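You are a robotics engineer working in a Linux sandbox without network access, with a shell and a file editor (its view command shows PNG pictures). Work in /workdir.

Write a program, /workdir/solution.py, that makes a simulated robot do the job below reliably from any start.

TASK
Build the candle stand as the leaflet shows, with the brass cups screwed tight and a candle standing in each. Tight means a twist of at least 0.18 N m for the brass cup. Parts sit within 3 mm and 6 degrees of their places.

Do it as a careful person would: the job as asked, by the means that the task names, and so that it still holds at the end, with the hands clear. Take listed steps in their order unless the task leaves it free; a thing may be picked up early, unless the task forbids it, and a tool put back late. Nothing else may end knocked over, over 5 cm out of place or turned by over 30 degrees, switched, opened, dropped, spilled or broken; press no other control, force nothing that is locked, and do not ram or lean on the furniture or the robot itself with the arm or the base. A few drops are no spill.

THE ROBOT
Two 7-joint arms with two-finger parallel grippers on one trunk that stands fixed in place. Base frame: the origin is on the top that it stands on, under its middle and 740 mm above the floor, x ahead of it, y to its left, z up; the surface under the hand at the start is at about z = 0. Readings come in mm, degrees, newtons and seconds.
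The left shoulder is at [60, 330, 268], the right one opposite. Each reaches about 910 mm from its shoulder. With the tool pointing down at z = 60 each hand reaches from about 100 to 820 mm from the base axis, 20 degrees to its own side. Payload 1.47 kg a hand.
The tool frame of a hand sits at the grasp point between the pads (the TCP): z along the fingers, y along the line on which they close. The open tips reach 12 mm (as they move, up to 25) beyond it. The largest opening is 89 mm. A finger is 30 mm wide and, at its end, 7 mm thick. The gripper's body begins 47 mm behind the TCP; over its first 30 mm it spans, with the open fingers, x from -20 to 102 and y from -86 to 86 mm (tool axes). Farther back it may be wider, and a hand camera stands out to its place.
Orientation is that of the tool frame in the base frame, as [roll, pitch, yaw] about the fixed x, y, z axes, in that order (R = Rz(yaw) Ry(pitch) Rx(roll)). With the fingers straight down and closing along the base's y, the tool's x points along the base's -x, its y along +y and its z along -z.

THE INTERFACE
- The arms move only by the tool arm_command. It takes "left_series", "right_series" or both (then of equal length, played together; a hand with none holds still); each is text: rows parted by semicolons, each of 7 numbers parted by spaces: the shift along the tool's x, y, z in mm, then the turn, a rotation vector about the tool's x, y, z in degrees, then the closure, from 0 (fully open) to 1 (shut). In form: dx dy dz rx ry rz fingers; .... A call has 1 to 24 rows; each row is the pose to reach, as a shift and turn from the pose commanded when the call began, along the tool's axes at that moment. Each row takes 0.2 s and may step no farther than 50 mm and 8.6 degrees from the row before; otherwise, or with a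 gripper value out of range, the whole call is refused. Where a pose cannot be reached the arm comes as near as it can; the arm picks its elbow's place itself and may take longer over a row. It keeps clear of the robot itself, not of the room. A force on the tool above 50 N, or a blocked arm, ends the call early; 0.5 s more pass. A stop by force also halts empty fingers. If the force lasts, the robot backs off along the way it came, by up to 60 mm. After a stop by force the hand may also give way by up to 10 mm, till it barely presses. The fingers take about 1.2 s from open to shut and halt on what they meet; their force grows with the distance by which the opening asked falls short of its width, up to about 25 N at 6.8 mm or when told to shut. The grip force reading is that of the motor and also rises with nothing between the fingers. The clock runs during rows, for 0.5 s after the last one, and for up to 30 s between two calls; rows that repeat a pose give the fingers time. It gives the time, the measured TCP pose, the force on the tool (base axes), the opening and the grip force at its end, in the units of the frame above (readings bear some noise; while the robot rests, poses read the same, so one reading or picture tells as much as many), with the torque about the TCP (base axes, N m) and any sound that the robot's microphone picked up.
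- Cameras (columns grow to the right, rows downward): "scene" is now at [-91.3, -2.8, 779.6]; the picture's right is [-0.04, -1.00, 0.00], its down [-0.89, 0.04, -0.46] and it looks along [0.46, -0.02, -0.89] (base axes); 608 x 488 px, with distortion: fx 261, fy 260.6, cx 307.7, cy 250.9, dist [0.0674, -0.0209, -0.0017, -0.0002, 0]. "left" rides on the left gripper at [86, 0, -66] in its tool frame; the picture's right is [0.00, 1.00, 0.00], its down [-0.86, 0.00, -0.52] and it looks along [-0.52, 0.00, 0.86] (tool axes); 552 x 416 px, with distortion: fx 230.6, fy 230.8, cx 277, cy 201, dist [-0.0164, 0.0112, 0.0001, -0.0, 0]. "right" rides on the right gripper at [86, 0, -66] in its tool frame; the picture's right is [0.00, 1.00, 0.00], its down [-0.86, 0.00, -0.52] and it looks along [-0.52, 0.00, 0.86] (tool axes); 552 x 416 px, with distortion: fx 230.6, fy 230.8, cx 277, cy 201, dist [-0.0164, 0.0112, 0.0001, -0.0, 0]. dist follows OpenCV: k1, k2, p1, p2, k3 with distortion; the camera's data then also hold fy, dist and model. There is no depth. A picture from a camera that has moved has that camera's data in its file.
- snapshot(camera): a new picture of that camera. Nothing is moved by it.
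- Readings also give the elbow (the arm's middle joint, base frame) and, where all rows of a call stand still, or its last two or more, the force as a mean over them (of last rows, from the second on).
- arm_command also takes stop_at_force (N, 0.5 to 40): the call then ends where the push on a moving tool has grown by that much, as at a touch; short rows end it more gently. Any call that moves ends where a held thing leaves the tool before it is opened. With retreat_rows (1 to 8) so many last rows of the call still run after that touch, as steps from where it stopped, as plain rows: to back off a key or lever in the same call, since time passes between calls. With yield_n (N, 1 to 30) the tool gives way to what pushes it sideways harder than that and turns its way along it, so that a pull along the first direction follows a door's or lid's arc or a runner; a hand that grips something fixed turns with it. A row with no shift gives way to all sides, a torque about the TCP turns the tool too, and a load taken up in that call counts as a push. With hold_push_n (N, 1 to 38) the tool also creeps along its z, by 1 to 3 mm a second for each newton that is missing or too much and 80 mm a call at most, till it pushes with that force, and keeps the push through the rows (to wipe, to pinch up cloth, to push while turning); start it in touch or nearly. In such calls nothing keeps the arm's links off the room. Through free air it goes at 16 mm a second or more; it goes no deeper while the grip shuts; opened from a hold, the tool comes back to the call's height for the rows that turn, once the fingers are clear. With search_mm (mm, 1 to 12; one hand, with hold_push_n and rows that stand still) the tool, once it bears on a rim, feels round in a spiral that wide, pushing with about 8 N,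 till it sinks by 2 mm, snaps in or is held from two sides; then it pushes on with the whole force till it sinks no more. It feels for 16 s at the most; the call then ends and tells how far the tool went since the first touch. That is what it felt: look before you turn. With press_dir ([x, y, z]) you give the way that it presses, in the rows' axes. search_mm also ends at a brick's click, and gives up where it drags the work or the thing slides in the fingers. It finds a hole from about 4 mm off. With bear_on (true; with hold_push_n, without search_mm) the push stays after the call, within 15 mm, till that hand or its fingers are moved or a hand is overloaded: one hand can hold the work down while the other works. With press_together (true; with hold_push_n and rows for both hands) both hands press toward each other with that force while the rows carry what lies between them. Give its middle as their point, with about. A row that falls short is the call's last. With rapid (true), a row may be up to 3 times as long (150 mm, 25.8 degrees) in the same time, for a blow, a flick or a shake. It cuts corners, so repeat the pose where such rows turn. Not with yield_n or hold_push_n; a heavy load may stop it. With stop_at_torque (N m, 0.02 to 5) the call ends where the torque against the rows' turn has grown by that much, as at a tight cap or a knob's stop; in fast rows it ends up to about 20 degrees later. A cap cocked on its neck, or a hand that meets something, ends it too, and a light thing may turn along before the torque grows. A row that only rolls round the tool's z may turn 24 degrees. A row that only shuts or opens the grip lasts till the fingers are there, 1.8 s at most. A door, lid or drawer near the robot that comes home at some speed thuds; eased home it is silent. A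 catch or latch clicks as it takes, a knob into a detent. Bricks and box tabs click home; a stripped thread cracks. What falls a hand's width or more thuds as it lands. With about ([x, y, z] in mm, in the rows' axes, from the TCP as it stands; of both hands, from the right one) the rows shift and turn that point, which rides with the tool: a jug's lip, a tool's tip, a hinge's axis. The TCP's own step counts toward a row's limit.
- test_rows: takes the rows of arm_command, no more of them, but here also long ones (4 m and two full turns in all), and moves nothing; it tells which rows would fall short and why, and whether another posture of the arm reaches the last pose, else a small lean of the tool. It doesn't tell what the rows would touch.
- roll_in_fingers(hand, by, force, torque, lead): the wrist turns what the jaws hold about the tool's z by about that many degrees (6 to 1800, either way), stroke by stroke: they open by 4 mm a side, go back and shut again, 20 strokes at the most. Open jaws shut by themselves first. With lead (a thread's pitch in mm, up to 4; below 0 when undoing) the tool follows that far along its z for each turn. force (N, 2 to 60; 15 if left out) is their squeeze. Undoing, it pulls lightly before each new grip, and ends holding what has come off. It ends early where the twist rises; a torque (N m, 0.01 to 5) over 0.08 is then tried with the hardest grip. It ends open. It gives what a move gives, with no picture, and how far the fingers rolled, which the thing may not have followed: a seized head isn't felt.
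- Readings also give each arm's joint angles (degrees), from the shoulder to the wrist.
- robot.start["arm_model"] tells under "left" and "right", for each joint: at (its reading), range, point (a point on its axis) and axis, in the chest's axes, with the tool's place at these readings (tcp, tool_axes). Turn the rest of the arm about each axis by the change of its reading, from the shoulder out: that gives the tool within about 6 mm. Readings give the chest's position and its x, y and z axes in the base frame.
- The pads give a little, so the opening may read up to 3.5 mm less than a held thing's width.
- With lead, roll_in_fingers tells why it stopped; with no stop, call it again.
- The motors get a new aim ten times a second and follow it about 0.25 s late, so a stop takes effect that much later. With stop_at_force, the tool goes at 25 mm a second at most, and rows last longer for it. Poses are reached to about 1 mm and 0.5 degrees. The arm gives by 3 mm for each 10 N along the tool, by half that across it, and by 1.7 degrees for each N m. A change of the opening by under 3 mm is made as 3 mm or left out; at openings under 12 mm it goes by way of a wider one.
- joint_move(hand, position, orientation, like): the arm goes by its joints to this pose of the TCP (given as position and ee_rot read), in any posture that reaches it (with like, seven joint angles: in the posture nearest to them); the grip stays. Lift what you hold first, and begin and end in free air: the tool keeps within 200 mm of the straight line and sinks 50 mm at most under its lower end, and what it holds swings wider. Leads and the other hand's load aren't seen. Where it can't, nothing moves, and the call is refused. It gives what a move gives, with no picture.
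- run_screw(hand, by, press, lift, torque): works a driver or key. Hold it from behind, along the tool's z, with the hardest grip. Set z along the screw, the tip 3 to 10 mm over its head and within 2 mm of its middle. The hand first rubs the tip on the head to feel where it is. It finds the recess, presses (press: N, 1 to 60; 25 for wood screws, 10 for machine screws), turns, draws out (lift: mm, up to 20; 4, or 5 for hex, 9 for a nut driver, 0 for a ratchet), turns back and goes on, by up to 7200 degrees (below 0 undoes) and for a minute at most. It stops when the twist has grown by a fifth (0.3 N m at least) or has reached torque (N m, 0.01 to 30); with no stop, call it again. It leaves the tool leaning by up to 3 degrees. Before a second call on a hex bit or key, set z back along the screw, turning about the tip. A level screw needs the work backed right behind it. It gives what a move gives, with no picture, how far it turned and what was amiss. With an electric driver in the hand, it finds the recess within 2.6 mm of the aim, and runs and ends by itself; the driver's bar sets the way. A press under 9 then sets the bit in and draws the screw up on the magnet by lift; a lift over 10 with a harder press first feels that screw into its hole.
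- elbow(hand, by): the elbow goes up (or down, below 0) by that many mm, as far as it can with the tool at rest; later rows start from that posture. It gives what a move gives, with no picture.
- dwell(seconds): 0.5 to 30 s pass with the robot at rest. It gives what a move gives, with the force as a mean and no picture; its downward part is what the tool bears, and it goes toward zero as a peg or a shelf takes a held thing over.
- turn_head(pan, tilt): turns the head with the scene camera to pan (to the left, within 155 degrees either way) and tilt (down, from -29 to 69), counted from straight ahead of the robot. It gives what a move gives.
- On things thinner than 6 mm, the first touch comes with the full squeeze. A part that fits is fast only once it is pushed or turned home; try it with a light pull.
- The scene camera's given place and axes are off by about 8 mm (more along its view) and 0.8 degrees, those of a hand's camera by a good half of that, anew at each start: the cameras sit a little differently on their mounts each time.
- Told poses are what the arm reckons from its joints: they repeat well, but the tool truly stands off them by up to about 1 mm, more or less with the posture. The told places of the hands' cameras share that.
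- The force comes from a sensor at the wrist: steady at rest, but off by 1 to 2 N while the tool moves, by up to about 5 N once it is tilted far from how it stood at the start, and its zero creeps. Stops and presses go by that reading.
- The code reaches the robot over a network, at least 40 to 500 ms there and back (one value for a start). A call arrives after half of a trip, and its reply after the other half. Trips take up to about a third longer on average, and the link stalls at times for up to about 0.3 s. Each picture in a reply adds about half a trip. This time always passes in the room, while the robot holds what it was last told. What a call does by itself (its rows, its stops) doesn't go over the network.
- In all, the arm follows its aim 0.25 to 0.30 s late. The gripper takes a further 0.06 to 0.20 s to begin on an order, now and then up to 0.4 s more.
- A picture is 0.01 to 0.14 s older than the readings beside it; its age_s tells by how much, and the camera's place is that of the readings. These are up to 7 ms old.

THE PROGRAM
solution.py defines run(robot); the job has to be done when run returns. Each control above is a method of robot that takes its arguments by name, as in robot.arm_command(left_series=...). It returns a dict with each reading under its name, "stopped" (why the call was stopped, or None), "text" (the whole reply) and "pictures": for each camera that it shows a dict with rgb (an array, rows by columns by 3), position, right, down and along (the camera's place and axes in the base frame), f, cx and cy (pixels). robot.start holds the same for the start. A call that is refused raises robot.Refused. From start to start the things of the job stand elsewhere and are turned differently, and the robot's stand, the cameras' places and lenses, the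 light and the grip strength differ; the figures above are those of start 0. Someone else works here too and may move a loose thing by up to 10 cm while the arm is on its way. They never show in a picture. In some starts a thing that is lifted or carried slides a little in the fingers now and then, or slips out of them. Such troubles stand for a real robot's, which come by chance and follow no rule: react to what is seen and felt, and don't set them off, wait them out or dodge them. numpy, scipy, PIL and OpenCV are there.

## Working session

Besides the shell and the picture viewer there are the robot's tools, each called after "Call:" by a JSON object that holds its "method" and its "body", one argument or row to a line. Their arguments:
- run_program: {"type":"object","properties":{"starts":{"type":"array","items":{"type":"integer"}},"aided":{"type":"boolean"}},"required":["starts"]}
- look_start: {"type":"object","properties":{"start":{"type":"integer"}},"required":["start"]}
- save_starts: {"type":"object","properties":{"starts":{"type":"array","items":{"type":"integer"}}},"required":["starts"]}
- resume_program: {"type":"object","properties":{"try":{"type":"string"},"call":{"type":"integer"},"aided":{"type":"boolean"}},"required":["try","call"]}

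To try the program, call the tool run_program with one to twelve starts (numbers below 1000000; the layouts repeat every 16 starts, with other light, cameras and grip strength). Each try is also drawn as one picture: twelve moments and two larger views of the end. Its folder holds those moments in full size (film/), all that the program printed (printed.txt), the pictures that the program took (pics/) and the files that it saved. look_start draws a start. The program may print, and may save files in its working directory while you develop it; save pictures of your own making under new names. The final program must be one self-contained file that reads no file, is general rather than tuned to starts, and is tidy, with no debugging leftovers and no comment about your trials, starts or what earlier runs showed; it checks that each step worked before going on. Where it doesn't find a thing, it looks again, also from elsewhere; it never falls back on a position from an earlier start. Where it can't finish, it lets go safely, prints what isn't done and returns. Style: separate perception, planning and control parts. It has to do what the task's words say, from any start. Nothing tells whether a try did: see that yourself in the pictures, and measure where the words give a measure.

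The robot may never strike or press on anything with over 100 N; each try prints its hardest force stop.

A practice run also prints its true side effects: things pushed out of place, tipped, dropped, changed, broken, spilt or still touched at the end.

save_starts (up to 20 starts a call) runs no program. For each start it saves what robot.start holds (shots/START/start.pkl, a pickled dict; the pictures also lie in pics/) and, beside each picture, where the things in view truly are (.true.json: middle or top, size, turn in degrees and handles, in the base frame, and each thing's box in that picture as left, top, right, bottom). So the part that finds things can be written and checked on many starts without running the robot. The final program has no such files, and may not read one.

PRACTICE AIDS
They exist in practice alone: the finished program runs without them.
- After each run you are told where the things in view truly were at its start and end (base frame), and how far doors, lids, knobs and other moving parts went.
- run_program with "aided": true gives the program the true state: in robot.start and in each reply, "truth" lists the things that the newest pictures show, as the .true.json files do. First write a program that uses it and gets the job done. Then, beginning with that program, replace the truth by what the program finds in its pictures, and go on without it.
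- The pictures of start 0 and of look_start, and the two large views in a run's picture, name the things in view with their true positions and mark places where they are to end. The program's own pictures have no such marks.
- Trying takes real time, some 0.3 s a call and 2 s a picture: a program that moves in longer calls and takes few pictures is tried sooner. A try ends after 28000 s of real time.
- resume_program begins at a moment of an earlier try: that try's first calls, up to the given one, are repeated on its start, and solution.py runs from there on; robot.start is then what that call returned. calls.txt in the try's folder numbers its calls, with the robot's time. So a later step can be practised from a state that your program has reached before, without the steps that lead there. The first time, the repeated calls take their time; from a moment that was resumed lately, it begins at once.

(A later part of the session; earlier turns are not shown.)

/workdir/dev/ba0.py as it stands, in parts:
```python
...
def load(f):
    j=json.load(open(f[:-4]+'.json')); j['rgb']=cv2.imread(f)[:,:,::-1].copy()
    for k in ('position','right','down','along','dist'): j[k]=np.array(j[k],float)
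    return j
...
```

```bash
cd /workdir; cat dev/data.py dev/f1.py dev/f2.py dev/f5.py dev/lib1.py dev/truth.py
```

```text
import sys, glob, json, pickle, time, numpy as np, cv2, os
np.set_printoptions(precision=2,suppress=True,linewidth=220)
def source(parts=None):
    fs=sorted(glob.glob('/workdir/src/*.py'))
    return ''.join(open(f).read() for f in fs if parts is None or os.path.basename(f)[0] in parts)
def loadpic(f):
    j=json.load(open(f[:-4]+'.json')); j['rgb']=cv2.imread(f)[:,:,::-1].copy(); return j
KIND={'pine knob':'knob','white ball':'ball','grey disc':'disc','brass cup':'cup','red candle':'candle','candle stand base':'stand'}
S6=(0,1,2,3,5,7,8,9,11,12,13,15)
def run6(s):
    L=pickle.load(open(f'/workdir/runs/006_start{s}/log.pkl','rb'))
    fs=sorted(glob.glob(f'/workdir/runs/006_start{s}/pics/*.png'))[3:]
    out=[]; truth={}
    for e,f in zip(L,fs):
        pic=dict(e[1]); pic['rgb']=cv2.imread(f)[:,:,::-1].copy()
        out.append(dict(cam=e[0],pic=pic,tcp=e[3:5] if len(e)>3 else None,w=e[5] if len(e)>3 else None))
        for t in e[2]:
            if t['name'] in KIND: truth[(t['name'],tuple(t['centre']))]=dict(t,kind=KIND[t['name']])
    return out,list(truth.values())
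import sys; sys.path.insert(0,'/workdir/dev')
from data import *
exec(source('abc'))
def mkview(e,mount=np.zeros(6),slack=3):
    v=View(e['pic'],mount); v.cam=e['cam']
    if e['tcp']:
        v.tool=Pose(e['tcp'][0],Rotation.from_euler('xyz',e['tcp'][1],degrees=True).as_matrix()); v.w=e['w']
        v=v.without([v.tool.apply(c) for c in hand_clouds(e['w'],slack)]+ROBOT_CLOUDS)
    return v
def draw(v,items,s=2,gain=1.4,blind=True):
    im=np.clip(v.rgb[:,:,::-1]*gain,0,255).astype(np.uint8)
    if blind: im[v.blind>0,0]+=40
    im=cv2.resize(im,None,fx=s,fy=s,interpolation=cv2.INTER_CUBIC)
    for shape,pose,*rest in items:
        P,N,B=contour(v,shape,pose)
        for p in v.project(P): cv2.circle(im,tuple(((p+0.5)*s-0.5).round().astype(int)),0,(255,0,255),-1)
        if rest: cv2.putText(im,rest[0],tuple((v.project(pose.p)*s+(12*s,0)).astype(int)),0,0.45,(0,255,255))
    return im
def calib(views,sight,z):
    n=len(z)
    def res(x):
        cams=[v.told@Pose().nudged(x[:6]) for v in views]; P=x[6:].reshape(n,3)
        return np.concatenate([(views[i].project(P[k],cams[i])-px)/0.3 for i,k,px in sight]+[x[:3]/5,x[3:6]/1,(P[:,2]-z[:,2])/0.3,(P[:,:2]-z[:,:2]).ravel()/50])
    r=least_squares(res,np.r_[np.zeros(6),z.ravel()],loss='soft_l1')
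    r=least_squares(res,r.x,loss='cauchy',f_scale=1.5)
    return r.x[:6],r.x[6:].reshape(n,3),r.fun[:2*len(sight)].reshape(-1,2)*0.3,np.sqrt(np.diag(np.linalg.inv(r.jac.T@r.jac)))[:6]
if __name__=='__main__':
  HE={}
  for s in S6:
    E,T=run6(s); T=[t for t in T if t['tilt']==0 and t['kind'] not in('stand','candle')]
    Pt=np.array([t['centre'] for t in T],float)
    for h in ('right','left'):
        t0=time.time(); m=np.zeros(6); P=Pt.copy()
        for it in range(2):
            V=[mkview(e,m,6 if it==0 else 2) for e in E if e['cam']==h]; sight=[]; sup=[]
            for i,v in enumerate(V):
                for k,t in enumerate(T):
                    sh=SHAPES[t['kind']]; pose=Pose(P[k])
                    if v.camera.local(pose.p)[2]<50 or not v.shows(v.project(pose.apply(sh.pieces[0]))).all() or v.ray(v.project(pose.p))[2]>-0.55: continue
                    if it==0: pose=Pose(v.at_height(v.project(pose.p)+best_shift(v,sh,pose,8)[0],pose.p[2]))
                    pose,q=fit([(v,sh)],pose,leeway(10,0,0))
                    sup.append(q)
                    if q>0.6: sight.append((i,k,v.project(pose.p)))
            m,P,r,sd=calib(V,sight,Pt)
        used=[k for k in range(len(T)) if sum(x[1]==k for x in sight)>2]; d=(P-Pt)[used]
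        print(s,h,m,'sd',sd,len(sight),'/',len(sup),'sup %.2f res %.2f'%(np.median(sup),np.median(np.abs(r))),'err',d.mean(0),d.std(0),'%.1fs'%(time.time()-t0))
        HE[s,h]=m
  pickle.dump(HE,open('dev/he.pkl','wb'))
import sys; sys.path.insert(0,'/workdir/dev')
from f1 import *
HE=pickle.load(open('dev/he.pkl','rb'))
NOM=Pose([86,0,-66],nearest_rotation(np.array([[0,1,0],[-0.8557,0,-0.5176],[-0.5176,0,0.8557]]).T))
def pv(run,n,w=88.7,s=0):
    f=glob.glob(f'runs/{run}/pics/{n:03d}_*.png')[0]; h=f.split('_')[-1][:-4]
    v=View(loadpic(f),HE[s,h]); v.tool=v.told@NOM.inverse(); return v.without([v.tool.apply(c) for c in hand_clouds(w,1)])
def zoom(v,sh,pose,half=None,S=440,txt=''):
    c=v.project(pose.p); half=half or max(sh.radius*1.5,sh.height*0.7)*v.scale(pose.p); s=S/2/half
    M=np.array([[-s,0,S/2+s*c[0]],[0,-s,S/2+s*c[1]]])
    src=np.clip(v.rgb[:,:,::-1]*1.5,0,255).astype(np.uint8); src[v.blind>0,0]+=40
    im=cv2.warpAffine(src,M,(S,S),flags=cv2.INTER_CUBIC)
    P,N,B=contour(v,sh,pose)
    for p in v.project(P): cv2.circle(im,tuple((M@np.r_[p,1]).round().astype(int)),1,(255,0,255),-1)
    cv2.putText(im,txt,(3,12),0,0.4,(0,255,255))
    return im
def grid(ims,cols,out='dev/v.png'):
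    ims=list(ims)
    while len(ims)%cols: ims.append(np.zeros_like(ims[0]))
    cv2.imwrite(out,np.vstack([np.hstack(ims[k:k+cols]) for k in range(0,len(ims),cols)]))
R4='004_start0'; R3='003_start0'
CASES=[('knob',R4,9,58,(441,206,26)),('knob',R4,6,58,(441,206,26)),('knob',R3,96,88,(441,206,26)),('knob',R4,11,35,(441,206,26)),
('ball',R4,52,60,(445,-123,27)),('ball',R4,50,60,(445,-123,27)),('ball','006_start0',57,88,(445,-123,27)),('ball',R4,55,39,(445,-123,27)),
('cup',R4,92,50,(423,137,27)),('cup',R4,90,50,(423,137,27)),('cup',R3,96,88,(513,184,27)),('cup',R4,94,28,(423,137,27)),
('disc',R3,103,88,(279,242,19)),('disc',R3,105,88,(279,242,19)),('disc','006_start0',74,88,(279,242,19)),('candle',R3,40,88,(508,-259,68))]
if __name__=='__main__':
    ims=[]
    for kind,run,n,w,p in CASES:
        v=pv(run,n,w); sh=SHAPES[kind]; pose,q=fit([(v,sh)],Pose(p),leeway(10,0.5,0))
        ims.append(zoom(v,sh,pose,txt=f'{kind} {n} {pose.p-p} q{q:.2f}'))
    grid(ims,4)
import sys; sys.path.insert(0,'/workdir/dev')
from f1 import *
HE=pickle.load(open('dev/he.pkl','rb'))
for s in map(int,sys.argv[1:]) if sys.argv[1:] else S6:
    E,T=run6(s); V=[]; t0=time.time()
    for h in ('right','left'):
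        W=[mkview(e,HE[s,h],2) for e in E if e['cam']==h]; tint=board_tint(W)
        for v in W: classify(v,tint)
        V+=W
    B=find_board(V); room=find_room(V,B); base,q=find_base(V); st=[t for t in T if t['kind']=='stand'][0]
    print(s,'board',B.pose.p[:2],B.half,np.round([room.far,room.right,room.left]),np.array(room.leaflet),'base',base.apply([0,0,45.5])-st['centre'],'tilt %.1f/%d yaw %.1f/%.0f q %.2f'%(base.tilt,st['tilt'],np.degrees(np.arctan2(base.R[1,0],base.R[0,0]))%180,st['yaw']%180,q),len(upright_candles(V)))
    ok=lambda xy: room.right<xy[1]<room.left and -120<xy[0]<room.far and not (xy[0]>room.leaflet[0] and room.leaflet[1]<xy[1]<room.leaflet[2])
    F=find_parts(V,B,ok,('knob','ball','disc','cup')); out=[]
    for t in T:
        if t['kind'] in('stand','candle'): continue
        m=[f for f in F if f.kind==t['kind'] and np.linalg.norm(f.pose.p-t['centre'])<12]
        if not m: out.append(f"MISSED {t['kind']}{t['centre']}"); continue
        f=m[0]; F.remove(f); e=np.linalg.norm(f.pose.p-t['centre'])
        if e>2.2 or t['tilt'] or f.pose.tilt or f.quality<0.8: out.append(f"{t['kind']} T{t['tilt']}/{f.pose.tilt:.0f} e{e:.1f} q{f.quality:.2f}")
    print('    ',' | '.join(out),' FALSE',*[f'{f.kind}{f.pose.p.round().astype(int)}T{f.pose.tilt:.0f}q{f.quality:.2f}' for f in F],'%.1fs'%(time.time()-t0))
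import numpy as np, time, pickle
from scipy.spatial.transform import Rotation as Rot
np.set_printoptions(precision=1,suppress=True,linewidth=200)
def rpy(a): return Rot.from_euler('xyz',a,degrees=True).as_matrix()
def Rz(a): return Rot.from_euler('z',a,degrees=True).as_matrix()
def Ry(a): return Rot.from_euler('y',a,degrees=True).as_matrix()
def Rx(a): return Rot.from_euler('x',a,degrees=True).as_matrix()
T0=time.time(); print('begin',time.strftime('%T'))
import sys; _so=sys.stdout; sys.stdout=open('out.txt','w',buffering=1)
DOWN=np.diag([-1.,1,-1])
def W(w): return float(np.clip(1-w/88.7,0,1))
class Kin:
    def __init__(s,m,chest):
        s.q0=np.radians(m['at']); s.lim=np.radians(m['range'])
        s.pt=np.array(m['point'],float)+chest; s.ax=np.array(m['axis'],float); s.ax/=np.linalg.norm(s.ax,axis=1)[:,None]
        s.tcp=np.array(m['tcp'],float)+chest
        u,_,vt=np.linalg.svd(np.array(m['tool_axes'],float).T); s.R0=u@vt
    def fk(s,q):
        R=np.eye(3); t=np.zeros(3); P=[];A=[]
        for i in range(7):
            P.append(R@s.pt[i]+t); A.append(R@s.ax[i])
            Ri=Rot.from_rotvec(s.ax[i]*(q[i]-s.q0[i])).as_matrix()
            t=t+R@(s.pt[i]-Ri@s.pt[i]); R=R@Ri
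        return R@s.tcp+t,R@s.R0,np.array(P),np.array(A)
    def ik(s,p,R,q,it=60):
        q=np.array(q,float)
        for _ in range(it):
            pp,RR,P,A=s.fk(q)
            e=np.r_[(p-pp)/300,Rot.from_matrix(R@RR.T).as_rotvec()]
            J=np.vstack([np.cross(A,pp-P).T/300,A.T])
            J=np.vstack([J,[0,0,1,0,0,0,0]]); e=np.r_[e,-q[2]]
            dq=np.linalg.solve(J.T@J+1e-4*np.eye(7),J.T@e)
            q+=dq*min(1,0.4/np.abs(dq).max())
            if np.abs(e).max()<1e-5: break
        q[6]=(q[6]+np.pi)%(2*np.pi)-np.pi
        return q,np.abs(e).max()
class Bot:
    def __init__(s,robot):
        s.r=robot; s.last=robot.start; s.grip={'left':0.,'right':0.}
        s.c={h:s.pose(h) for h in ('left','right')}
        s.k={h:Kin(robot.start['arm_model'][h],np.array(robot.start['chest position'])) for h in ('left','right')}
    def pose(s,h): return np.array(s.last[h+'_position'],float),rpy(s.last[h+'_ee_rot'])
    def rows(s,h,p,R,g=None,step=45.,astep=8.):
        p0,R0=s.c[h]
        d=R0.T@(np.array(p,float)-p0); rv=Rot.from_matrix(R0.T@R).as_rotvec(degrees=True)
        n=int(max(1,np.ceil(np.linalg.norm(d)/step),np.ceil(np.linalg.norm(rv)/astep)))
        g=s.grip[h] if g is None else g
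        return [list(d*k/n)+list(rv*k/n)+[g] for k in range(1,n+1)]
    def txt(s,rows): return '; '.join(' '.join(f'{v:.3f}' for v in r) for r in rows)
    def cmd(s,h,rows,**kw):
        s.last=s.r.arm_command(**{h+'_series':s.txt(rows)},**kw); s.grip[h]=rows[-1][6]
        p0,R0=s.c[h]; r=np.array(rows[-1])
        s.c[h]=(p0+R0@r[:3],R0@Rot.from_rotvec(r[3:6],degrees=True).as_matrix())
        if s.last['stopped'] or 'hold_push_n' in kw or 'yield_n' in kw: s.c[h]=s.pose(h)
        return s.last
    def move(s,h,p,R=None,g=None,step=45.,astep=8.,**kw):
        R=s.c[h][1] if R is None else R
        for _ in range(6):
            rows=s.rows(h,p,R,g,step,astep)
            s.cmd(h,rows[:24],**kw)
            if len(rows)<=24 or s.last['stopped']: break
        return s.last
    def rel(s,h,d,**kw): return s.move(h,s.c[h][0]+d,**kw)
    def hand(s,h,w): return s.cmd(h,[[0]*6+[W(w)]])
    def jm(s,h,p,R):
        sg=1 if h=='right' else -1
        az=np.arctan2(p[1]+330*sg,p[0]-60)
        q,e=s.k[h].ik(np.array(p,float),R,[sg*az,0,0,2,0,1.2,0])
        s.last=s.r.joint_move(hand=h,position=[float(v) for v in p],orientation=[float(v) for v in Rot.from_matrix(R).as_euler('xyz',degrees=True)],like=[float(v) for v in np.degrees(q)])
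        s.c[h]=(np.array(p,float),R); s.show(h,'jm')
    def extra(s):
        return [l.replace('the force on the tool changed by as much as was asked; the commanded pose now lies on the row\'s line, as far along as the tool got','FORCE') for l in s.last['text'].split('\n') if not l.startswith(('left_','right_','clock','chest','head','left joints','right joints'))]
    def show(s,h,tag=''):
        l=s.last; p,R=s.pose(h)
        print(tag,'W%.0f'%(time.time()-T0),'t',l['clock'],'p',p,'e',p-s.c[h][0],Rot.from_matrix(R@s.c[h][1].T).as_rotvec(degrees=True),'F',l[h+'_ft_force'],'T',l[h+'_torque'],'w',l[h+'_width'],l[h+'_gripper_force'],'q',np.round(l[h+'_joint angles']).astype(int),*s.extra())
    def snap(s,c):
        r=s.r.snapshot(camera=c); s.truth=r.get('truth'); return r['pictures'][c]
    def tr(s,c,near):
        s.snap(c)
        for t in s.truth:
            if np.hypot(t['centre'][0]-near[0],t['centre'][1]-near[1])<60 or t['name'].endswith('base'): print('   TRUE',t['name'],t['centre'],t['yaw'],t['tilt'],{k:v for k,v in t.items() if k not in ('name','centre','yaw','tilt','size','foot_top_z','box')})
import json,sys,pickle
def things(s):
    out={}
    for cam in ('scene','right','left'):
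        for t in json.load(open(f'/workdir/shots/{s}/pics/000_{cam}.true.json'))['things']:
            out[(t['name'],tuple(t['centre']))]=t
    return sorted(out.values(),key=lambda t:t['name'])
if __name__=='__main__':
  for s in map(int,sys.argv[1:]):
    d=pickle.load(open(f'/workdir/shots/{s}/start.pkl','rb'))
    print('== start',s,'L',d['left_position'],d['left_ee_rot'],'R',d['right_position'],d['right_ee_rot'])
    T=things(s)
    for n in sorted(set(t['name'] for t in T)):
        print('  ',n[-10:], ' | '.join(f"{t['centre'][0]:.0f},{t['centre'][1]:.0f},{t['centre'][2]:.0f}"+(f" T{t['tilt']}" if t['tilt'] else '')+(f" y{t['yaw']:.0f} {t['size']}" if 'stand' in n else '') for t in T if t['name']==n))
```

View /workdir/start0/pics/000_scene.png

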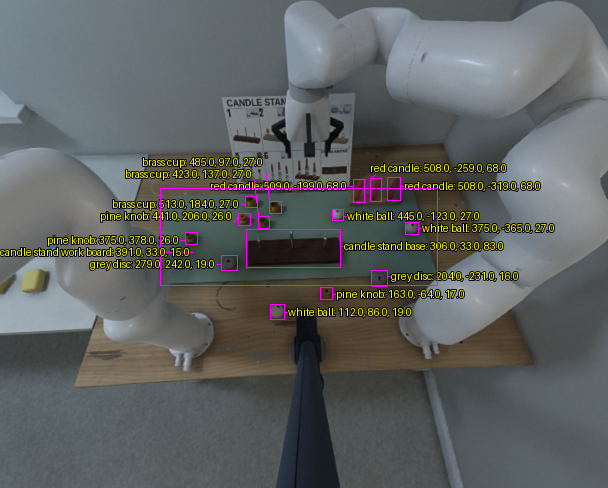

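```bash
cd /workdir; python3 dev/truth.py 0 1 2 3 4 5 6 7 8 9 10 11 12 13 14 15 | sed 's/  */ /g'; python3 - <<'E'
import pickle
d=pickle.load(open('shots/0/start.pkl','rb'))
print(d.keys()); print(d['arm_model']['right'])
E
```

```text
== start 0 L [267.3, 672.5, 333.8] [-179.9, 0.0, 180.0] R [462.2, -23.1, 294.5] [-180.0, 0.0, 179.9]
 brass cup 423,137,27 | 485,97,27 | 513,184,27
 stand base 306,33,83 y-91 [300.0, 85.0, 147.0]
 work board 391,33,15 y-91 [900.0, 350.0, 29.0]
 grey disc 204,-231,16 T24 | 279,242,19
 pine knob 441,206,26 | 375,378,26 | 163,-64,17
 red candle 509,-199,68 | 508,-259,68 | 508,-319,68
 white ball 445,-123,27 | 375,-365,27 | 112,86,19 T38
== start 1 L [413.0, 333.2, 360.4] [179.9, -0.1, 179.8] R [385.9, -66.9, 319.1] [-180.0, 0.0, 179.9]
 brass cup 374,80,27 | 419,192,27 | 433,-26,27
 stand base 139,16,81 T5 y-107 [300.0, 85.0, 147.0]
 work board 337,-24,15 y-90 [900.0, 350.0, 29.0]
 grey disc 243,-316,19 | 223,361,19
 pine knob 336,-111,26 | 352,239,26 | -22,102,17
 red candle 457,-254,68 | 457,-314,68 | 457,-374,68
 white ball 431,-128,27 | 393,-270,27 | 269,-93,27
== start 2 L [380.7, 93.0, 337.7] [-180.0, 0.0, -179.9] R [342.1, -190.6, 365.9] [180.0, 0.2, -179.9]
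 brass cup 504,-256,27 | 510,63,27 | 434,-59,27
 stand base 302,-74,83 y-90 [300.0, 85.0, 147.0]
 work board 387,-74,15 y-90 [900.0, 350.0, 29.0]
 grey disc 200,-61,15 T20 | 304,304,19
 pine knob 396,72,26 | 376,189,26 | 248,158,26
 red candle 507,-304,68 | 507,-364,68 | 507,-424,68
 white ball 543,-94,27 | 352,-410,27 | 95,-244,18
== start 3 L [439.9, 143.3, 283.7] [-180.0, 0.0, 180.0] R [372.8, -120.4, 335.0] [180.0, 0.0, -180.0]
 brass cup 487,115,27 | 377,-212,27 | 507,-84,27
 stand base 305,-105,83 y-7 [300.0, 85.0, 147.0]
 work board 387,-24,15 y-90 [900.0, 350.0, 29.0]
 grey disc 205,-354,17 T29 | 204,47,16 T25
 pine knob 349,187,26 | 375,292,26 | 100,43,17
 red candle 507,-254,68 | 507,-314,68 | 507,-374,68
 white ball 473,-203,27 | 419,-403,27 | 303,-370,27
== start 4 L [456.1, 77.7, 275.1] [180.0, 0.0, -179.9] R [410.8, -300.1, 365.6] [-180.0, 0.0, -179.9]
 brass cup 499,-108,27 | 439,-45,27 | 549,-246,27
 stand base 302,-124,83 y-90 [300.0, 85.0, 147.0]
 work board 387,-124,15 y-90 [900.0, 350.0, 29.0]
 grey disc 120,-132,10 | 241,252,19
 pine knob 473,27,26 | 483,142,26 | 196,-92,20 T27
 red candle 507,-354,68 | 507,-414,68 | 507,-474,68
 white ball 433,-261,27 | 440,-396,27 | 305,-519,27
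== start 5 L [419.2, 195.6, 268.6] [-180.0, 0.0, 180.0] R [441.7, -138.8, 291.5] [-179.9, 0.0, -180.0]
 brass cup 526,-170,27 | 482,50,27 | 530,-18,27
 stand base 238,-5,83 y112 [300.0, 85.0, 147.0]
 work board 387,-24,15 y-90 [900.0, 350.0, 29.0]
 grey disc 249,-292,19 | 144,210,10
 pine knob 463,176,26 | 419,277,26 | 199,319,21 T39
 red candle 507,-254,68 | 507,-314,68 | 507,-374,68
 white ball 458,-23,27 | 552,-458,27 | 263,-417,27
== start 6 L [450.9, 286.4, 263.7] [-180.0, 0.0, 180.0] R [450.3, -107.3, 272.5] [180.0, 0.0, 180.0]
 brass cup 416,140,27 | 393,-219,27 | 525,-152,27
 stand base 194,23,81 T4 y66 [300.0, 85.0, 147.0]
 work board 392,-20,15 y-90 [900.0, 350.0, 29.0]
 grey disc 273,-359,19 | 300,330,19
 pine knob 472,65,26 | 420,270,26 | 223,268,26
 red candle 514,-249,68 | 514,-309,68 | 515,-369,68
 white ball 536,-90,27 | 476,-448,27 | 142,-198,18
== start 7 L [432.9, 472.8, 256.1] [180.0, 0.0, 180.0] R [462.4, 17.8, 310.0] [180.0, 0.0, -180.0]
 brass cup 371,251,27 | 365,-36,27 | 447,94,27
 stand base 252,76,83 y-90 [300.0, 85.0, 147.0]
 nd leaflet 624,95,133 y-90 [420.0, 193.0, 265.0]
 grey disc 103,22,10 | 250,337,19
 pine knob 425,155,26 | 374,396,26 | 113,180,17
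 red candle 457,-154,68 | 457,-214,68 | 457,-274,68
 white ball 447,-93,27 | 402,-207,27 | 62,-146,18
== start 8 L [380.9, 90.5, 303.0] [-180.0, 0.0, 180.0] R [358.2, -158.0, 353.4] [-180.0, 0.0, 179.9]
 brass cup 500,-205,27 | 381,49,27 | 414,-137,27
 stand base 252,-74,83 y-90 [300.0, 85.0, 147.0]
 work board 337,-74,15 y-90 [900.0, 350.0, 29.0]
 grey disc 150,-47,15 T20 | 173,268,19
 pine knob 475,91,26 | 328,189,26 | 183,124,26
 red candle 457,-304,68 | 457,-364,68 | 457,-424,68
 white ball 422,-62,27 | 480,-495,27 | 199,-418,27
== start 9 L [463.4, 242.1, 320.2] [180.0, 0.0, -180.0] R [443.9, -132.3, 274.5] [180.0, 0.0, 179.9]
 brass cup 484,-53,27 | 440,40,27 | 442,-173,27
 stand base 167,-23,83 y110 [300.0, 85.0, 147.0]
 nd leaflet 632,-24,133 y-90 [420.0, 193.0, 265.0]
 work board 335,-44,15 y-90 [900.0, 350.0, 29.0]
 grey disc 232,-450,19 | 195,290,19
 pine knob 324,-20,26 | 306,312,26 | 43,233,17
 red candle 454,-275,68 | 454,-335,68 | 453,-395,68
 white ball 337,-229,27 | 600,-303,19 T80
== start 10 L [383.2, 259.5, 332.4] [-180.0, 0.0, -179.9] R [384.1, -75.8, 330.0] [180.0, 0.0, -179.9]
 brass cup 489,17,27 | 509,149,27 | 519,-97,27
 stand base 194,25,82 T3 y138 [300.0, 85.0, 147.0]
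 work board 387,-24,15 y-90 [900.0, 350.0, 29.0]
 grey disc 300,-378,19 | 93,211,10
 pine knob 429,17,26 | 497,221,26 | 264,347,26
 red candle 507,-254,68 | 507,-314,68 | 507,-374,68
 white ball 404,-93,27 | 427,-322,27 | 152,-178,18
== start 11 L [380.5, 90.1, 321.9] [-179.9, 0.0, -180.0] R [420.5, -192.8, 285.3] [-180.0, 0.2, -179.9]
 brass cup 406,108,27 | 546,55,27 | 526,-167,27
 stand base 324,-166,83 y79 [300.0, 85.0, 147.0]
 work board 387,-24,15 y-90 [900.0, 350.0, 29.0]
 grey disc 131,-137,10 | 161,28,10
 pine knob 457,35,26 | 429,201,26 | 82,119,17
 red candle 507,-254,68 | 507,-314,68 | 507,-374,68
 white ball 475,-90,27 | 419,-371,27 | 176,-340,19 T100
== start 12 L [406.6, 390.2, 340.2] [-180.0, 0.0, -180.0] R [450.4, -107.2, 267.7] [180.0, 0.0, 180.0]
 brass cup 421,-65,27 | 473,165,27 | 491,8,27
 stand base 268,49,83 y70 [300.0, 85.0, 147.0]
 work board 391,33,15 y-90 [900.0, 350.0, 29.0]
 grey disc 265,-305,19 | 227,411,19
 pine knob 406,212,26 | 422,327,26 | 151,251,17
 red candle 512,-196,68 | 512,-256,68 | 513,-316,68
 white ball 502,-103,27 | 406,-222,27 | 88,-51,18
== start 13 L [370.4, 129.7, 335.7] [180.0, -0.1, -179.9] R [358.5, -157.5, 324.4] [-180.0, 0.0, -180.0]
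 brass cup 450,-131,27 | 541,-107,27 | 535,72,27
 stand base 238,-37,83 y66 [300.0, 85.0, 147.0]
 work board 389,-24,15 y-90 [900.0, 350.0, 29.0]
 grey disc 223,-398,19 | 55,85,10
 pine knob 497,8,26 | 340,355,26 | 255,256,26
 red candle 509,-254,68 | 510,-314,68 | 510,-374,68
 white ball 381,-44,27 | 359,-337,27 | 297,-422,27
== start 14 L [397.9, 236.3, 364.9] [180.0, 0.1, 180.0] R [380.5, -91.2, 337.3] [180.0, 0.0, -180.0]
 brass cup 494,-4,27 | 537,-70,27 | 397,-48,27
 stand base 177,-32,79 T7 y-90 [300.0, 85.0, 147.0]
 work board 391,-28,15 y-90 [900.0, 350.0, 29.0]
 grey disc 307,-19,19 | 327,170,19
 pine knob 535,120,26 | 400,307,26 | 88,119,17
 red candle 509,-259,68 | 508,-319,68 | 508,-379,68
 white ball 354,-127,27 | 435,-348,27 | 334,68,27
== start 15 L [447.9, 296.0, 353.3] [180.0, -0.1, -179.9] R [368.5, -132.2, 331.9] [-180.0, 0.0, -179.9]
 brass cup 496,50,27 | 397,12,27 | 444,-56,27
 stand base 316,-26,83 y-90 [300.0, 85.0, 147.0]
 work board 387,-24,15 y-90 [900.0, 350.0, 29.0]
 grey disc 218,-339,19 | 313,195,19
 pine knob 513,-100,26 | 368,317,26 | 154,220,17
 red candle 507,-254,68 | 507,-314,68 | 507,-374,68
 white ball 475,-189,27 | 561,-419,27 | 130,-87,18
dict_keys(['stopped', 'text', 'clock', 'left_position', 'left_ee_rot', 'left_ft_force', 'left_torque', 'left_width', 'left_gripper_force', 'left_joint angles', 'left_elbow', 'right_position', 'right_ee_rot', 'right_ft_force', 'right_torque', 'right_width', 'right_gripper_force', 'right_joint angles', 'right_elbow', 'chest position', 'chest axes', 'head pan, tilt', 'pictures', 'arm_model'])
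{'at': [29.14, 5.28, 8.63, 99.76, -0.8, 75.0, -141.98], 'range': [[-175.0, 175.0], [-116.0, 118.0], [-175.0, 175.0], [-3.0, 181.0], [-175.0, 175.0], [-95.0, 178.0], [-175.0, 175.0]], 'point': [[60.0, -330.0, 0.0], [60.0, -330.0, 0.0], [83.6, -316.9, 291.8], [124.9, -284.8, 287.0], [402.3, -69.9, 273.3], [402.3, -69.9, 273.3], [462.2, -23.2, 176.4]], 'axis': [[0.0, 0.0, 1.0], [-0.4869, 0.8734, 0.0], [0.0804, 0.0448, 0.9958], [-0.6119, 0.7908, 0.0138], [0.7618, 0.594, -0.2585], [-0.6148, 0.7887, 0.0003], [0.0001, 0.0004, -1.0]], 'slides': [False, False, False, False, False, False, False], 'tcp': [462.2, -23.1, 26.6], 'tool_axes': [[-1.0, 0.0014, -0.0001], [0.0014, 1.0, 0.0004], [0.0001, 0.0004, -1.0]]}
```

```bash
cd /workdir; ls runs/004_start0 runs/005_start0; cat dev/t3.py; echo ------; cat dev/t4.py
```

```text
runs/004_start0:
calls.txt
film
film.png
pics
printed.txt
solution.py

runs/005_start0:
calls.txt
film
film.png
pics
printed.txt
solution.py
def run(robot):
    b=Bot(robot)
    rod=np.array([307.7,133,116])
    def pick(h,xy,z,yaw,w):
        b.jm(h,[*xy,230],Rz(yaw)@DOWN); b.snap(h)
        b.move(h,[*xy,z+65],g=W(w)); b.show(h,'pre'); b.snap(h)
        b.move(h,[*xy,z],step=25); b.show(h,'down'); b.snap(h)
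        b.hand(h,0); b.show(h,'grip'); b.snap(h)
        b.move(h,[*xy,230]); b.show(h,'up'); b.snap(h)
    def place(h,below,yaw,offs,depth,w):
        R=Rz(yaw)@DOWN
        b.jm(h,[rod[0],rod[1],230],R); b.snap(h)
        for o in offs:
            b.move(h,rod+[o[0],o[1],below+6],R); b.show(h,f'above {o}')
            b.rel(h,[0,0,-16],stop_at_force=4,step=3); b.show(h,'  try')
            if not b.last['stopped']: break
            b.rel(h,[0,0,8])
        b.snap(h)
        b.move(h,[*b.c[h][0][:2],rod[2]+below-depth],stop_at_force=5,step=6); b.show(h,'in'); b.snap(h)
        b.hand(h,w); b.show(h,'open'); b.move(h,[rod[0],rod[1],230]); b.tr(h,rod)
    b.jm('right',[330,-260,280],Rz(120)@DOWN)
    pick('left',(441,206),36,-90,60)
    place('left',27,-90,[(5,0),(4,0),(3,0),(2,0),(1,0),(0,0)],70,60)
    b.jm('left',[330,330,280],Rz(-120)@DOWN)
    pick('right',(445,-123),39,90,60)
    place('right',30,90,[(0,5),(0,4),(0,3),(0,2),(0,1),(0,0)],48,60)
    b.jm('right',[330,-260,280],Rz(120)@DOWN)
    h='left'
    pick(h,(423,137),51,-90,50)
    b.jm(h,[rod[0],rod[1],230],Rz(-90)@DOWN)
    b.move(h,rod+[0,0,42+6]); b.show(h,'above'); b.snap(h)
    b.rel(h,[0,0,-20],stop_at_force=4,step=3); b.show(h,'touch'); b.tr(h,rod)
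    b.last=robot.roll_in_fingers(hand=h,by=1800,lead=1.25,torque=0.3); b.show(h,'roll'); b.tr(h,rod)
    b.last=robot.roll_in_fingers(hand=h,by=1800,lead=1.25,torque=0.3); b.show(h,'roll'); b.tr(h,rod)
------
def pick(b,h,xy,z,yaw,w,up=230):
    b.jm(h,[*xy,230],Rz(yaw)@DOWN)
    b.move(h,[*xy,z],step=35,g=W(w))
    b.hand(h,0); b.show(h,'grip')
    b.move(h,[*xy,up])
def expA(b):
    robot=b.r; rod=np.array([307.3,133.8,116]); h='left'
    b.jm('right',[330,-260,280],Rz(120)@DOWN)
    pick(b,h,(441,206),36,-90,60)
    b.jm(h,[rod[0],rod[1],230],Rz(-90)@DOWN)
    g=b.grip[h]
    for name,o in (('plain',(1.5,0)),('yield',(1.5,0)),('yield',(0,2.2)),('hold',(-2,0)),('search',(1.5,0)),('search',(0,-3))):
        b.move(h,rod+[o[0],o[1],27+2]); b.show(h,f'above {name} {o}')
        if name=='plain': b.rel(h,[0,0,-12],stop_at_force=12,step=2)
        if name=='yield': b.rel(h,[0,0,-12],stop_at_force=12,step=2,yield_n=1)
        if name=='hold': b.cmd(h,[[0]*6+[g]]*8,hold_push_n=8,yield_n=1)
        if name=='search': b.cmd(h,[[0]*6+[g]]*2,hold_push_n=5,search_mm=4)
        b.show(h,'  res')
        if o!=(0,-3): b.move(h,[*b.c[h][0][:2],152]); b.tr(h,rod)
    b.hand(h,60); b.move(h,[rod[0],rod[1],230]); b.tr(h,rod)
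    base=[t for t in b.truth if t['name']=='pine knob' and t['centre'][2]>45]
    if base: rod[:2]=base[0]['centre'][:2]
    b.jm('left',[330,330,280],Rz(-120)@DOWN)
    h='right'; pick(b,h,(445,-123),39,90,60)
    b.jm(h,[rod[0],rod[1],230],Rz(60)@DOWN); b.move(h,rod+[0,0,32]); b.cmd(h,[[0]*6+[1]]*2,hold_push_n=5,search_mm=4); b.show(h,'ball')
    rod[:2]=b.c[h][0][:2]
    b.hand(h,60); b.move(h,[rod[0],rod[1],230])
    b.jm('right',[330,-260,280],Rz(120)@DOWN)
    h='left'; pick(b,h,(423,137),51,-90,50)
    b.jm(h,[rod[0],rod[1],230],Rz(-80)@DOWN)
    b.move(h,rod+[2,0,42+2]); b.cmd(h,[[0]*6+[1]]*2,hold_push_n=5,search_mm=4); b.show(h,'cup'); b.tr(h,rod)
    for k in range(7):
        b.cmd(h,[[0,0,0,0,0,0,1]]+[[0,0,1.25*a/360,0,0,a,1] for a in np.arange(1,13)*23.],stop_at_torque=0.1); b.show(h,'turn')
        if b.last['stopped']: break
        b.cmd(h,[[0,0,0,0,0,0,W(37)]]+[[0,0,0,0,0,-a,W(37)] for a in np.arange(1,13)*23.]); b.show(h,'back'); b.tr(h,rod)
    for k in range(3):
        b.cmd(h,[[0,0,0,0,0,a,1] for a in np.arange(1,13)*2.],stop_at_torque=0.1); b.show(h,'tight'); b.tr(h,rod)
    b.hand(h,50); b.move(h,[rod[0],rod[1],230]); b.tr(h,rod)
    rod[:2]=[t for t in b.truth if t['name']=='brass cup' and t['centre'][2]>80][0]['centre'][:2]
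    b.jm('left',[330,330,280],Rz(-120)@DOWN)
    h='right'; pick(b,h,(509,-199),100,90,45,up=260); b.snap(h)
    b.jm(h,[rod[0],rod[1],260],Rz(60)@DOWN); b.snap(h)
    for o in ((3,0),(2,0),(1,0),(0,0)):
        b.move(h,[rod[0]+o[0],rod[1]+o[1],143+87+3]); b.rel(h,[0,0,-30],stop_at_force=5,step=5); b.show(h,f'candle {o}')
    b.hand(h,45); b.rel(h,[0,0,70]); b.tr(h,rod)
def expB(b):
    h='right'
    b.jm('left',[330,400,280],Rz(-120)@DOWN)
    b.jm(h,[168,-32,230],Rz(0)@DOWN); b.tr(h,(0,0))
    b.move(h,[169,-32,132],g=W(50)); b.snap(h); b.hand(h,0); b.show(h,'grip'); b.snap(h)
    b.rel(h,[0,0,60],step=15); b.last=b.r.dwell(seconds=0.5); b.show(h,'lift'); b.tr(h,(0,0))
    b.move(h,[300,-330,192],Rz(45)@DOWN); b.show(h,'moved'); b.tr(h,(0,0))
    b.rel(h,[0,0,-35]); b.rel(h,[0,0,-30],stop_at_force=8,step=4); b.show(h,'down'); b.hand(h,50); b.rel(h,[0,0,100]); b.tr(h,(0,0))
def expC(b):
    h='left'
    b.jm('right',[330,-260,280],Rz(120)@DOWN)
    for p,yaw in (([170,120,200],-150),([130,190,170],-100),([200,0,200],180-30)):
        b.jm(h,p,Rz(yaw+(180 if yaw==150 else 0) if False else {-150:-0,-100:-90,150:-20}[yaw])@DOWN); b.snap(h)
    b.jm(h,[200,130,230],Rz(-180+180)@DOWN) 
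    for xy,z in (((103,22),26),((55,85),26),((-22,102),27),((88,51),30),((43,233),27),((82,119),27)):
        for yaw in (-180,-135,-90,-45,0,45,90,135):
            R=Rz(yaw)@DOWN
            p0,R0=b.c[h]; rows=[list(R0.T@(np.array([*xy,zz])-p0))+list(Rot.from_matrix(R0.T@R).as_rotvec(degrees=True))+[W(65)] for zz in (230,z)]
            print(xy,yaw,b.r.test_rows(left_series=b.txt(rows))['text'].replace('left hand would fall short:',''))
def run(robot):
    b=Bot(robot); y=robot.start['left_position'][1]
    if abs(y-672.5)<3: expA(b)
    elif abs(y-236.3)<3: expB(b)
    else: expC(b)
    print('end',time.strftime('%T'))
```

```bash
cd /workdir; grep -v TRUE runs/004_start0/out.txt | tail -42 | cut -c1-420 | sed 's/  */ /g'
```

```text
grep: runs/004_start0/out.txt: No such file or directory
```

```bash
cd /workdir; grep -v "TRUE candle stand" runs/004_start0/printed.txt | tail -22 | cut -c1-640 | sed 's/  */ /g'; tail -8 runs/004_start0/calls.txt | cut -c1-200; echo; grep -v "TRUE candle stand" runs/005_start0/printed.txt | grep -E "^(cup|turn|back|tight|ball|  res|candle)" | cut -c1-520 | sed 's/  */ /g'
```

```text
jm t 78.7 p [ 330.3 -260.2 279.9] e [ 0.3 -0.2 -0.1] [ 0.3 -0.2 -0. ] F [0.6, 0.1, 0.7] T [-0.02, 0.09, -0.01] w 60.0 0.1 q [ 13 -40 1 143 1 77 74]
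like [ 28. -11. -0. 128.4 0. 62.6 118. ]
jm t 80.7 p [423.1 136.3 230.7] e [ 0.1 -0.7 0.7] [-0.1 -0.1 -0.2] F [0.3, -0.5, -0.1] T [0.08, 0.04, 0.01] w 59.7 0.1 q [ 26 -11 2 128 0 62 118]
pre t 82.3 p [422.5 137.2 115.9] e [-0.5 0.2 -0.1] [ 0.1 0.1 -0.1] F [0.7, -0.4, 0.0] T [0.05, 0.11, 0.01] w 49.6 0.0 q [ 25 -1 3 139 0 43 118]
down t 83.7 p [422.9 137.1 51.2] e [-0.1 0.1 0.2] [ 0. 0.1 -0.1] F [0.4, -0.4, 0.1] T [0.06, 0.05, 0.0] w 49.6 0.1 q [ 25 8 3 141 -1 31 119]
grip t 85.4 p [422.8 137.1 50.8] e [-0.2 0.1 -0.2] [ 0. 0. -0.1] F [0.2, -0.4, 0.3] T [0.07, 0.04, 0.01] w 28.1 24.9 q [ 25 8 3 141 -1 31 119]
up t 87.2 p [422.6 137.4 229.5] e [-0.4 0.4 -0.5] [ 0. 0. -0.1] F [0.3, -0.6, -0.7] T [0.1, 0.02, 0.01] w 28.1 25.1 q [ 24 -11 4 129 1 62 117]
like [ 38.5 -30.5 -0. 144.8 0. 65.7 128.5]
jm t 88.8 p [307.3 133. 230.2] e [-0.4 0. 0.2] [ 0. 0. -0.1] F [0.6, -0.4, -1.1] T [0.06, 0.07, 0.0] w 28.1 25.2 q [ 36 -31 2 145 1 66 127]
above t 89.8 p [307.7 133.3 163.7] e [ 0. 0.3 -0.3] [ 0.1 -0. -0.1] F [0.6, -0.4, -1.0] T [0.06, 0.08, 0.01] w 28.1 25.0 q [ 35 -26 3 153 2 53 127]
touch t 91.5 p [308. 132.7 157.9] e [0. 0. 0.] [0. 0. 0.] F [0.2, -0.2, 0.2] T [-0.04, 0.06, 0.01] w 28.1 24.7 q [ 35 -25 3 153 2 52 127] stopped in row 4 (left hand): the force on the tool changed by as much as was asked; the commanded pose now lies on the row's line, as far along as the tool got
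 TRUE pine knob [307.0, 134.0, 54.0] 95.0 0 {}
 TRUE white ball [307.0, 134.0, 89.0] -49.0 0 {}
 TRUE brass cup [308.0, 133.0, 134.0] 107.0 1 {}
roll t 158.3 p [306.2 133.7 155.9] e [-1.8 1. -2. ] [ 0.1 -0.2 49.5] F [0.5, -0.5, 0.2] T [0.07, 0.07, 0.01] w 42.9 0.1 q [ 60 -27 -22 154 -12 52 -172] fingers rolled: 1210.0 strokes: 7
 TRUE pine knob [307.0, 134.0, 54.0] 95.0 0 {}
 TRUE white ball [307.0, 134.0, 89.0] -49.0 0 {}
 TRUE brass cup [307.0, 133.0, 126.0] -19.0 0 {}
roll t 194.9 p [305.9 133.3 154.5] e [-2.1 0.6 -3.4] [ 0.1 -0.3 128.3] F [0.5, -0.9, -0.2] T [0.12, 0.06, 0.01] w 43.2 0.1 q [ 65 -28 -26 153 -15 53 -91] fingers rolled: 170.0 strokes: 4 stopped: the twist at the wrist rose to the torque asked for
 TRUE pine knob [308.0, 134.0, 54.0] 95.0 0 {}
 TRUE white ball [308.0, 134.0, 89.0] -49.0 0 {}
 TRUE brass cup [307.0, 134.0, 125.0] 143.0 0 {}
83 89.8 s arm_command
84 90.0 s snapshot
85 91.5 s arm_command
86 91.7 s snapshot
87 158.3 s roll_in_fingers
88 158.4 s snapshot
89 194.9 s roll_in_fingers
90 195.0 s snapshot

 res W31 t 17.7 p [309.4 133.5 142.4] e [0. 0. 0.] [0. 0. 0.] F [0.2, -0.2, -0.1] T [0.03, 0.03, 0.0] w 34.8 24.8 q [ 34 -23 4 155 2 48 127] stopped in row 6 (left hand): FORCE
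 res W40 t 21.5 p [308.4 133.7 141.4] e [0. 0. 0.] [0. 0. 0.] F [-0.9, -0.1, 0.7] T [-0.02, 0.02, 0.0] w 34.8 25.0 q [ 34 -23 4 155 2 48 126] stopped in row 6 (left hand): FORCE
 res W51 t 25.4 p [307.7 135.6 141.7] e [0. 0. 0.] [0. 0. 0.] F [-0.4, 0.1, 0.8] T [0.02, 0.02, 0.0] w 34.8 25.1 q [ 34 -24 4 155 2 48 126] stopped in row 6 (left hand): FORCE
 res W63 t 29.7 p [306.6 133.2 124.4] e [0. 0. 0.] [0. 0. 0.] F [1.3, -0.6, -0.6] T [-0.03, -0.02, 0.0] w 34.8 24.4 q [ 34 -21 5 157 3 44 126]
 res W102 t 42.8 p [305.5 133.7 82.9] e [0. 0. 0.] [0. 0. 0.] F [0.1, -0.2, -0.2] T [0.03, 0.01, 0.01] w 34.8 25.2 q [ 32 -16 8 161 2 33 128] the left tool went since the first touch: [-2.8, -0.8, -58.2]
 res W150 t 59.5 p [305.2 133.5 71. ] e [0. 0. 0.] [0. 0. 0.] F [-0.1, -0.1, -0.2] T [0.0, 0.01, 0.01] w 34.8 25.0 q [ 30 -13 10 161 2 31 128] the left tool went since the first touch: [-3.1, 3.9, -70.6]
ball W210 t 89.4 p [306.6 132.3 100.9] e [0. 0. 0.] [0. 0. 0.] F [0.0, -1.4, 2.8] T [-0.04, -0.06, -0.01] w 39.1 25.0 q [ 44 20 19 114 -9 46 -172] the right tool went since the first touch: [-0.3, -1.9, 0.0] stopped in row 2 (right hand): it sank and bears again, or is held from two sides; the commanded pose is now the measured one
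cup W255 t 112.2 p [304.8 131.9 152.5] e [0. 0. 0.] [0. 0. 0.] F [0.9, -0.7, 0.4] T [0.06, 0.05, 0.01] w 28.1 25.0 q [ 35 -25 4 154 2 51 137] the left tool went since the first touch: [-3.6, -0.3, -5.5] stopped in row 2 (left hand): it sank and bears again, or is held from two sides; the commanded pose is now the measured one
turn W268 t 115.8 p [304.9 132.3 151.9] e [0.1 0.4 0.4] [ 0.1 -0.1 0.3] F [1.6, -0.6, -0.5] T [0.05, 0.09, -0.02] w 28.1 25.2 q [ 85 -34 -45 153 -29 56 -113]
back W272 t 119.5 p [304.8 131.4 151.6] e [-0. -0.5 0.1] [ 0.1 -0.1 0.4] F [0.2, -0.1, 0.2] T [0.02, 0.02, 0.0] w 37.1 0.0 q [ 35 -25 5 154 2 50 138]
turn W284 t 123.8 p [305.1 132.1 150.9] e [0.3 0.2 0.3] [ 0.1 0.1 -0.1] F [0.2, -1.2, 0.2] T [-0.14, 0.04, -0.01] w 28.1 24.6 q [ 86 -35 -46 153 -29 57 -114]
back W288 t 127.5 p [304.9 131.6 150.5] e [ 0.1 -0.3 -0.1] [-0.3 -0.2 0.3] F [0.3, -0.2, 0.1] T [0.02, 0.05, 0.01] w 37.1 0.0 q [ 34 -25 5 155 3 50 137]
turn W301 t 131.4 p [305.3 132.2 149.7] e [0.5 0.3 0.1] [ 0.1 -0.1 0.1] F [0.0, 0.8, -0.2] T [-0.11, 0.03, -0.01] w 28.4 25.2 q [ 85 -34 -46 153 -29 56 -114]
back W305 t 135.2 p [304.9 132.2 149.4] e [ 0.1 0.3 -0.2] [-0.1 -0. 0.1] F [0.5, -0.3, 0.0] T [0.05, 0.07, 0.01] w 36.8 0.0 q [ 34 -25 5 154 3 50 137]
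turn W318 t 139.2 p [305.1 132. 148.6] e [0. 0. 0.] [0. 0. 0.] F [1.5, -1.9, -0.2] T [0.13, 0.0, -0.06] w 28.1 25.0 q [ 82 -32 -42 153 -26 55 -102] stopped in row 13 (left hand): the torque grew by the amount asked; the commanded pose is now the measured one
tight W321 t 140.5 p [305.2 132. 148.6] e [0. 0. 0.] [0. 0. 0.] F [-0.6, 0.8, 1.1] T [-0.1, 0.03, 0.03] w 28.1 24.6 q [ 82 -33 -43 153 -27 55 -104] stopped in row 3 (left hand): the torque grew by the amount asked; the commanded pose is now the measured one
tight W326 t 141.9 p [305.2 132. 148.6] e [0. 0. 0.] [0. 0. 0.] F [-0.5, 0.4, 1.2] T [-0.18, 0.03, -0.08] w 28.1 25.7 q [ 83 -33 -43 153 -27 55 -107] stopped in row 3 (left hand): the torque grew by the amount asked; the commanded pose is now the measured one
tight W331 t 143.2 p [305.1 132. 148.6] e [0. 0. 0.] [0. 0. 0.] F [1.3, -1.9, -0.3] T [0.35, 0.08, -0.1] w 28.1 24.9 q [ 83 -33 -43 153 -27 55 -107] stopped in row 3 (left hand): the torque grew by the amount asked; the commanded pose is now the measured one
candle (3, 0) W360 t 165.4 p [308.2 131.6 229.8] e [0. 0. 0.] [0. 0. 0.] F [0.0, -0.4, 1.0] T [0.03, -0.01, 0.0] w 21.5 25.4 q [ 42 11 22 104 -5 66 -175] stopped in row 3 (right hand): FORCE
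candle (2, 0) W364 t 167.7 p [306. 132.1 226.6] e [0. 0. 0.] [0. 0. 0.] F [-0.3, -0.7, 0.5] T [0.0, 0.08, 0.0] w 21.5 24.6 q [ 42 11 22 104 -5 65 -174] stopped in row 4 (right hand): FORCE
candle (1, 0) W368 t 169.9 p [306.7 131.9 227.3] e [0. 0. 0.] [0. 0. 0.] F [-0.9, -0.7, 1.0] T [0.04, 0.1, 0.0] w 21.5 24.9 q [ 42 11 22 104 -5 66 -175] stopped in row 4 (right hand): FORCE
candle (0, 0) W373 t 172.8 p [305.3 132.3 209.9] e [0. 0. 0.] [0. 0. 0.] F [-0.3, -0.3, 0.9] T [0.02, -0.05, 0.0] w 21.5 25.0 q [ 42 12 22 106 -5 63 -174] stopped in row 6 (right hand): FORCE
```

```bash
cd /workdir; cut -c1-330 runs/005_start7/printed.txt | sed -n '5,16p'; cut -c1-200 runs/005_start7/printed.txt | grep -E "^\(" | awk '{print}' | cut -c1-110 | sed -n '17,26p'; grep TRUE runs/004_start0/printed.txt | grep base | tail -4; cut -c1-260 runs/005_start14/printed.txt | tail -14
```

```text
  File "<frozen runpy>", line 203, in _run_module_as_main
  File "<frozen runpy>", line 88, in _run_code
  File "solution.py", line 149, in run
    else: expC(b)
          ~~~~^^^
  File "solution.py", line 138, in expC
    b.jm(h,p,Rz(yaw+(180 if yaw==150 else 0) if False else {-150:-0,-100:-90,150:-20}[yaw])@DOWN); b.snap(h)
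    ~~~~^^^^^^^^^^^^^^^^^^^^^^^^^^^^^^^^^^^^^^^^^^^^^^^^^^^^^^^^^^^^^^^^^^^^^^^^^^^^^^^^^^^^^^^^^
  File "solution.py", line 68, in jm
    s.last=s.r.joint_move(hand=h,position=[float(v) for v in p],orientation=[float(v) for v in Rot.from_matrix(R).as_euler('xyz',degrees=True)],like=[float(v) for v in np.degrees(q)])
   TRUE candle stand base [306.0, 33.0, 83.0] -91.0 0 {}
   TRUE candle stand base [306.0, 33.0, 83.0] -91.0 0 {}
   TRUE candle stand base [306.0, 33.0, 83.0] -91.0 0 {}
   TRUE candle stand base [306.0, 34.0, 83.0] -91.0 0 {}
begin 09:06:30
jm W6 t 4.3 p [330.3 400.1 279.8] e [ 0.3  0.1 -0.2] [ 0.  0. -0.] F [0.0, 0.0, 0.4] T [0.01, 0.0, 0.01] w 88.8 0.0 q [-15 -40   0 143   0  77  45]
jm W8 t 5.9 p [167.1 -32.6 229.5] e [-0.9 -0.6 -0.5] [-0.2 -0.1 -0.1] F [0.1, 0.1, -0.1] T [-0.01, 0.02, 0.0] w 88.8 0.1 q [  69  -30    1  145    0   66 -110]
   TRUE candle stand base [177.0, -32.0, 79.0] -90.0 7 {}
grip W16 t 8.9 p [168.9 -32.2 132.3] e [-0.1 -0.2  0.3] [-0.1 -0.1 -0.2] F [0.0, 0.5, -0.1] T [0.01, -0.01, 0.01] w 7.6 28.2 q [  69  -22    1  155    0   46 -110]
lift W23 t 11.7 p [168.8 -32.6 191.7] e [-0.2 -0.6 -0.3] [-0.2  0.  -0.2] F [0.0, 0.2, -5.6] T [-0.04, 0.04, 0.0] w 7.6 27.7 q [  69  -28    1  150    1   59 -110]
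   TRUE candle stand base [174.0, -33.0, 137.0] -89.0 1 {}
moved W30 t 14.9 p [ 270.5 -266.4  190.7] e [0. 0. 0.] [0. 0. 0.] F [0.2, -1.1, -5.4] T [-0.14, -0.04, -0.03] w 7.6 27.2 q [  56  -63  -33  162  -30   79 -169] the right forearm leant on something, up to 258 N hardest press of base, trunk or arm so far: 255 N 
   TRUE candle stand base [274.0, -260.0, 136.0] -47.0 1 {}
down W38 t 18.7 p [ 266.3 -265.8  173.7] e [0. 0. 0.] [0. 0. 0.] F [-0.1, 0.4, -5.3] T [-0.02, 0.02, 0.0] w 7.6 27.7 q [  58  -63  -36  164  -32   78 -167] the right forearm leant on something, up to 120 N hardest press of base, trunk or arm so far: 255 N stop
   TRUE candle stand base [270.0, -262.0, 83.0] -45.0 0 {}
end 09:07:14
```

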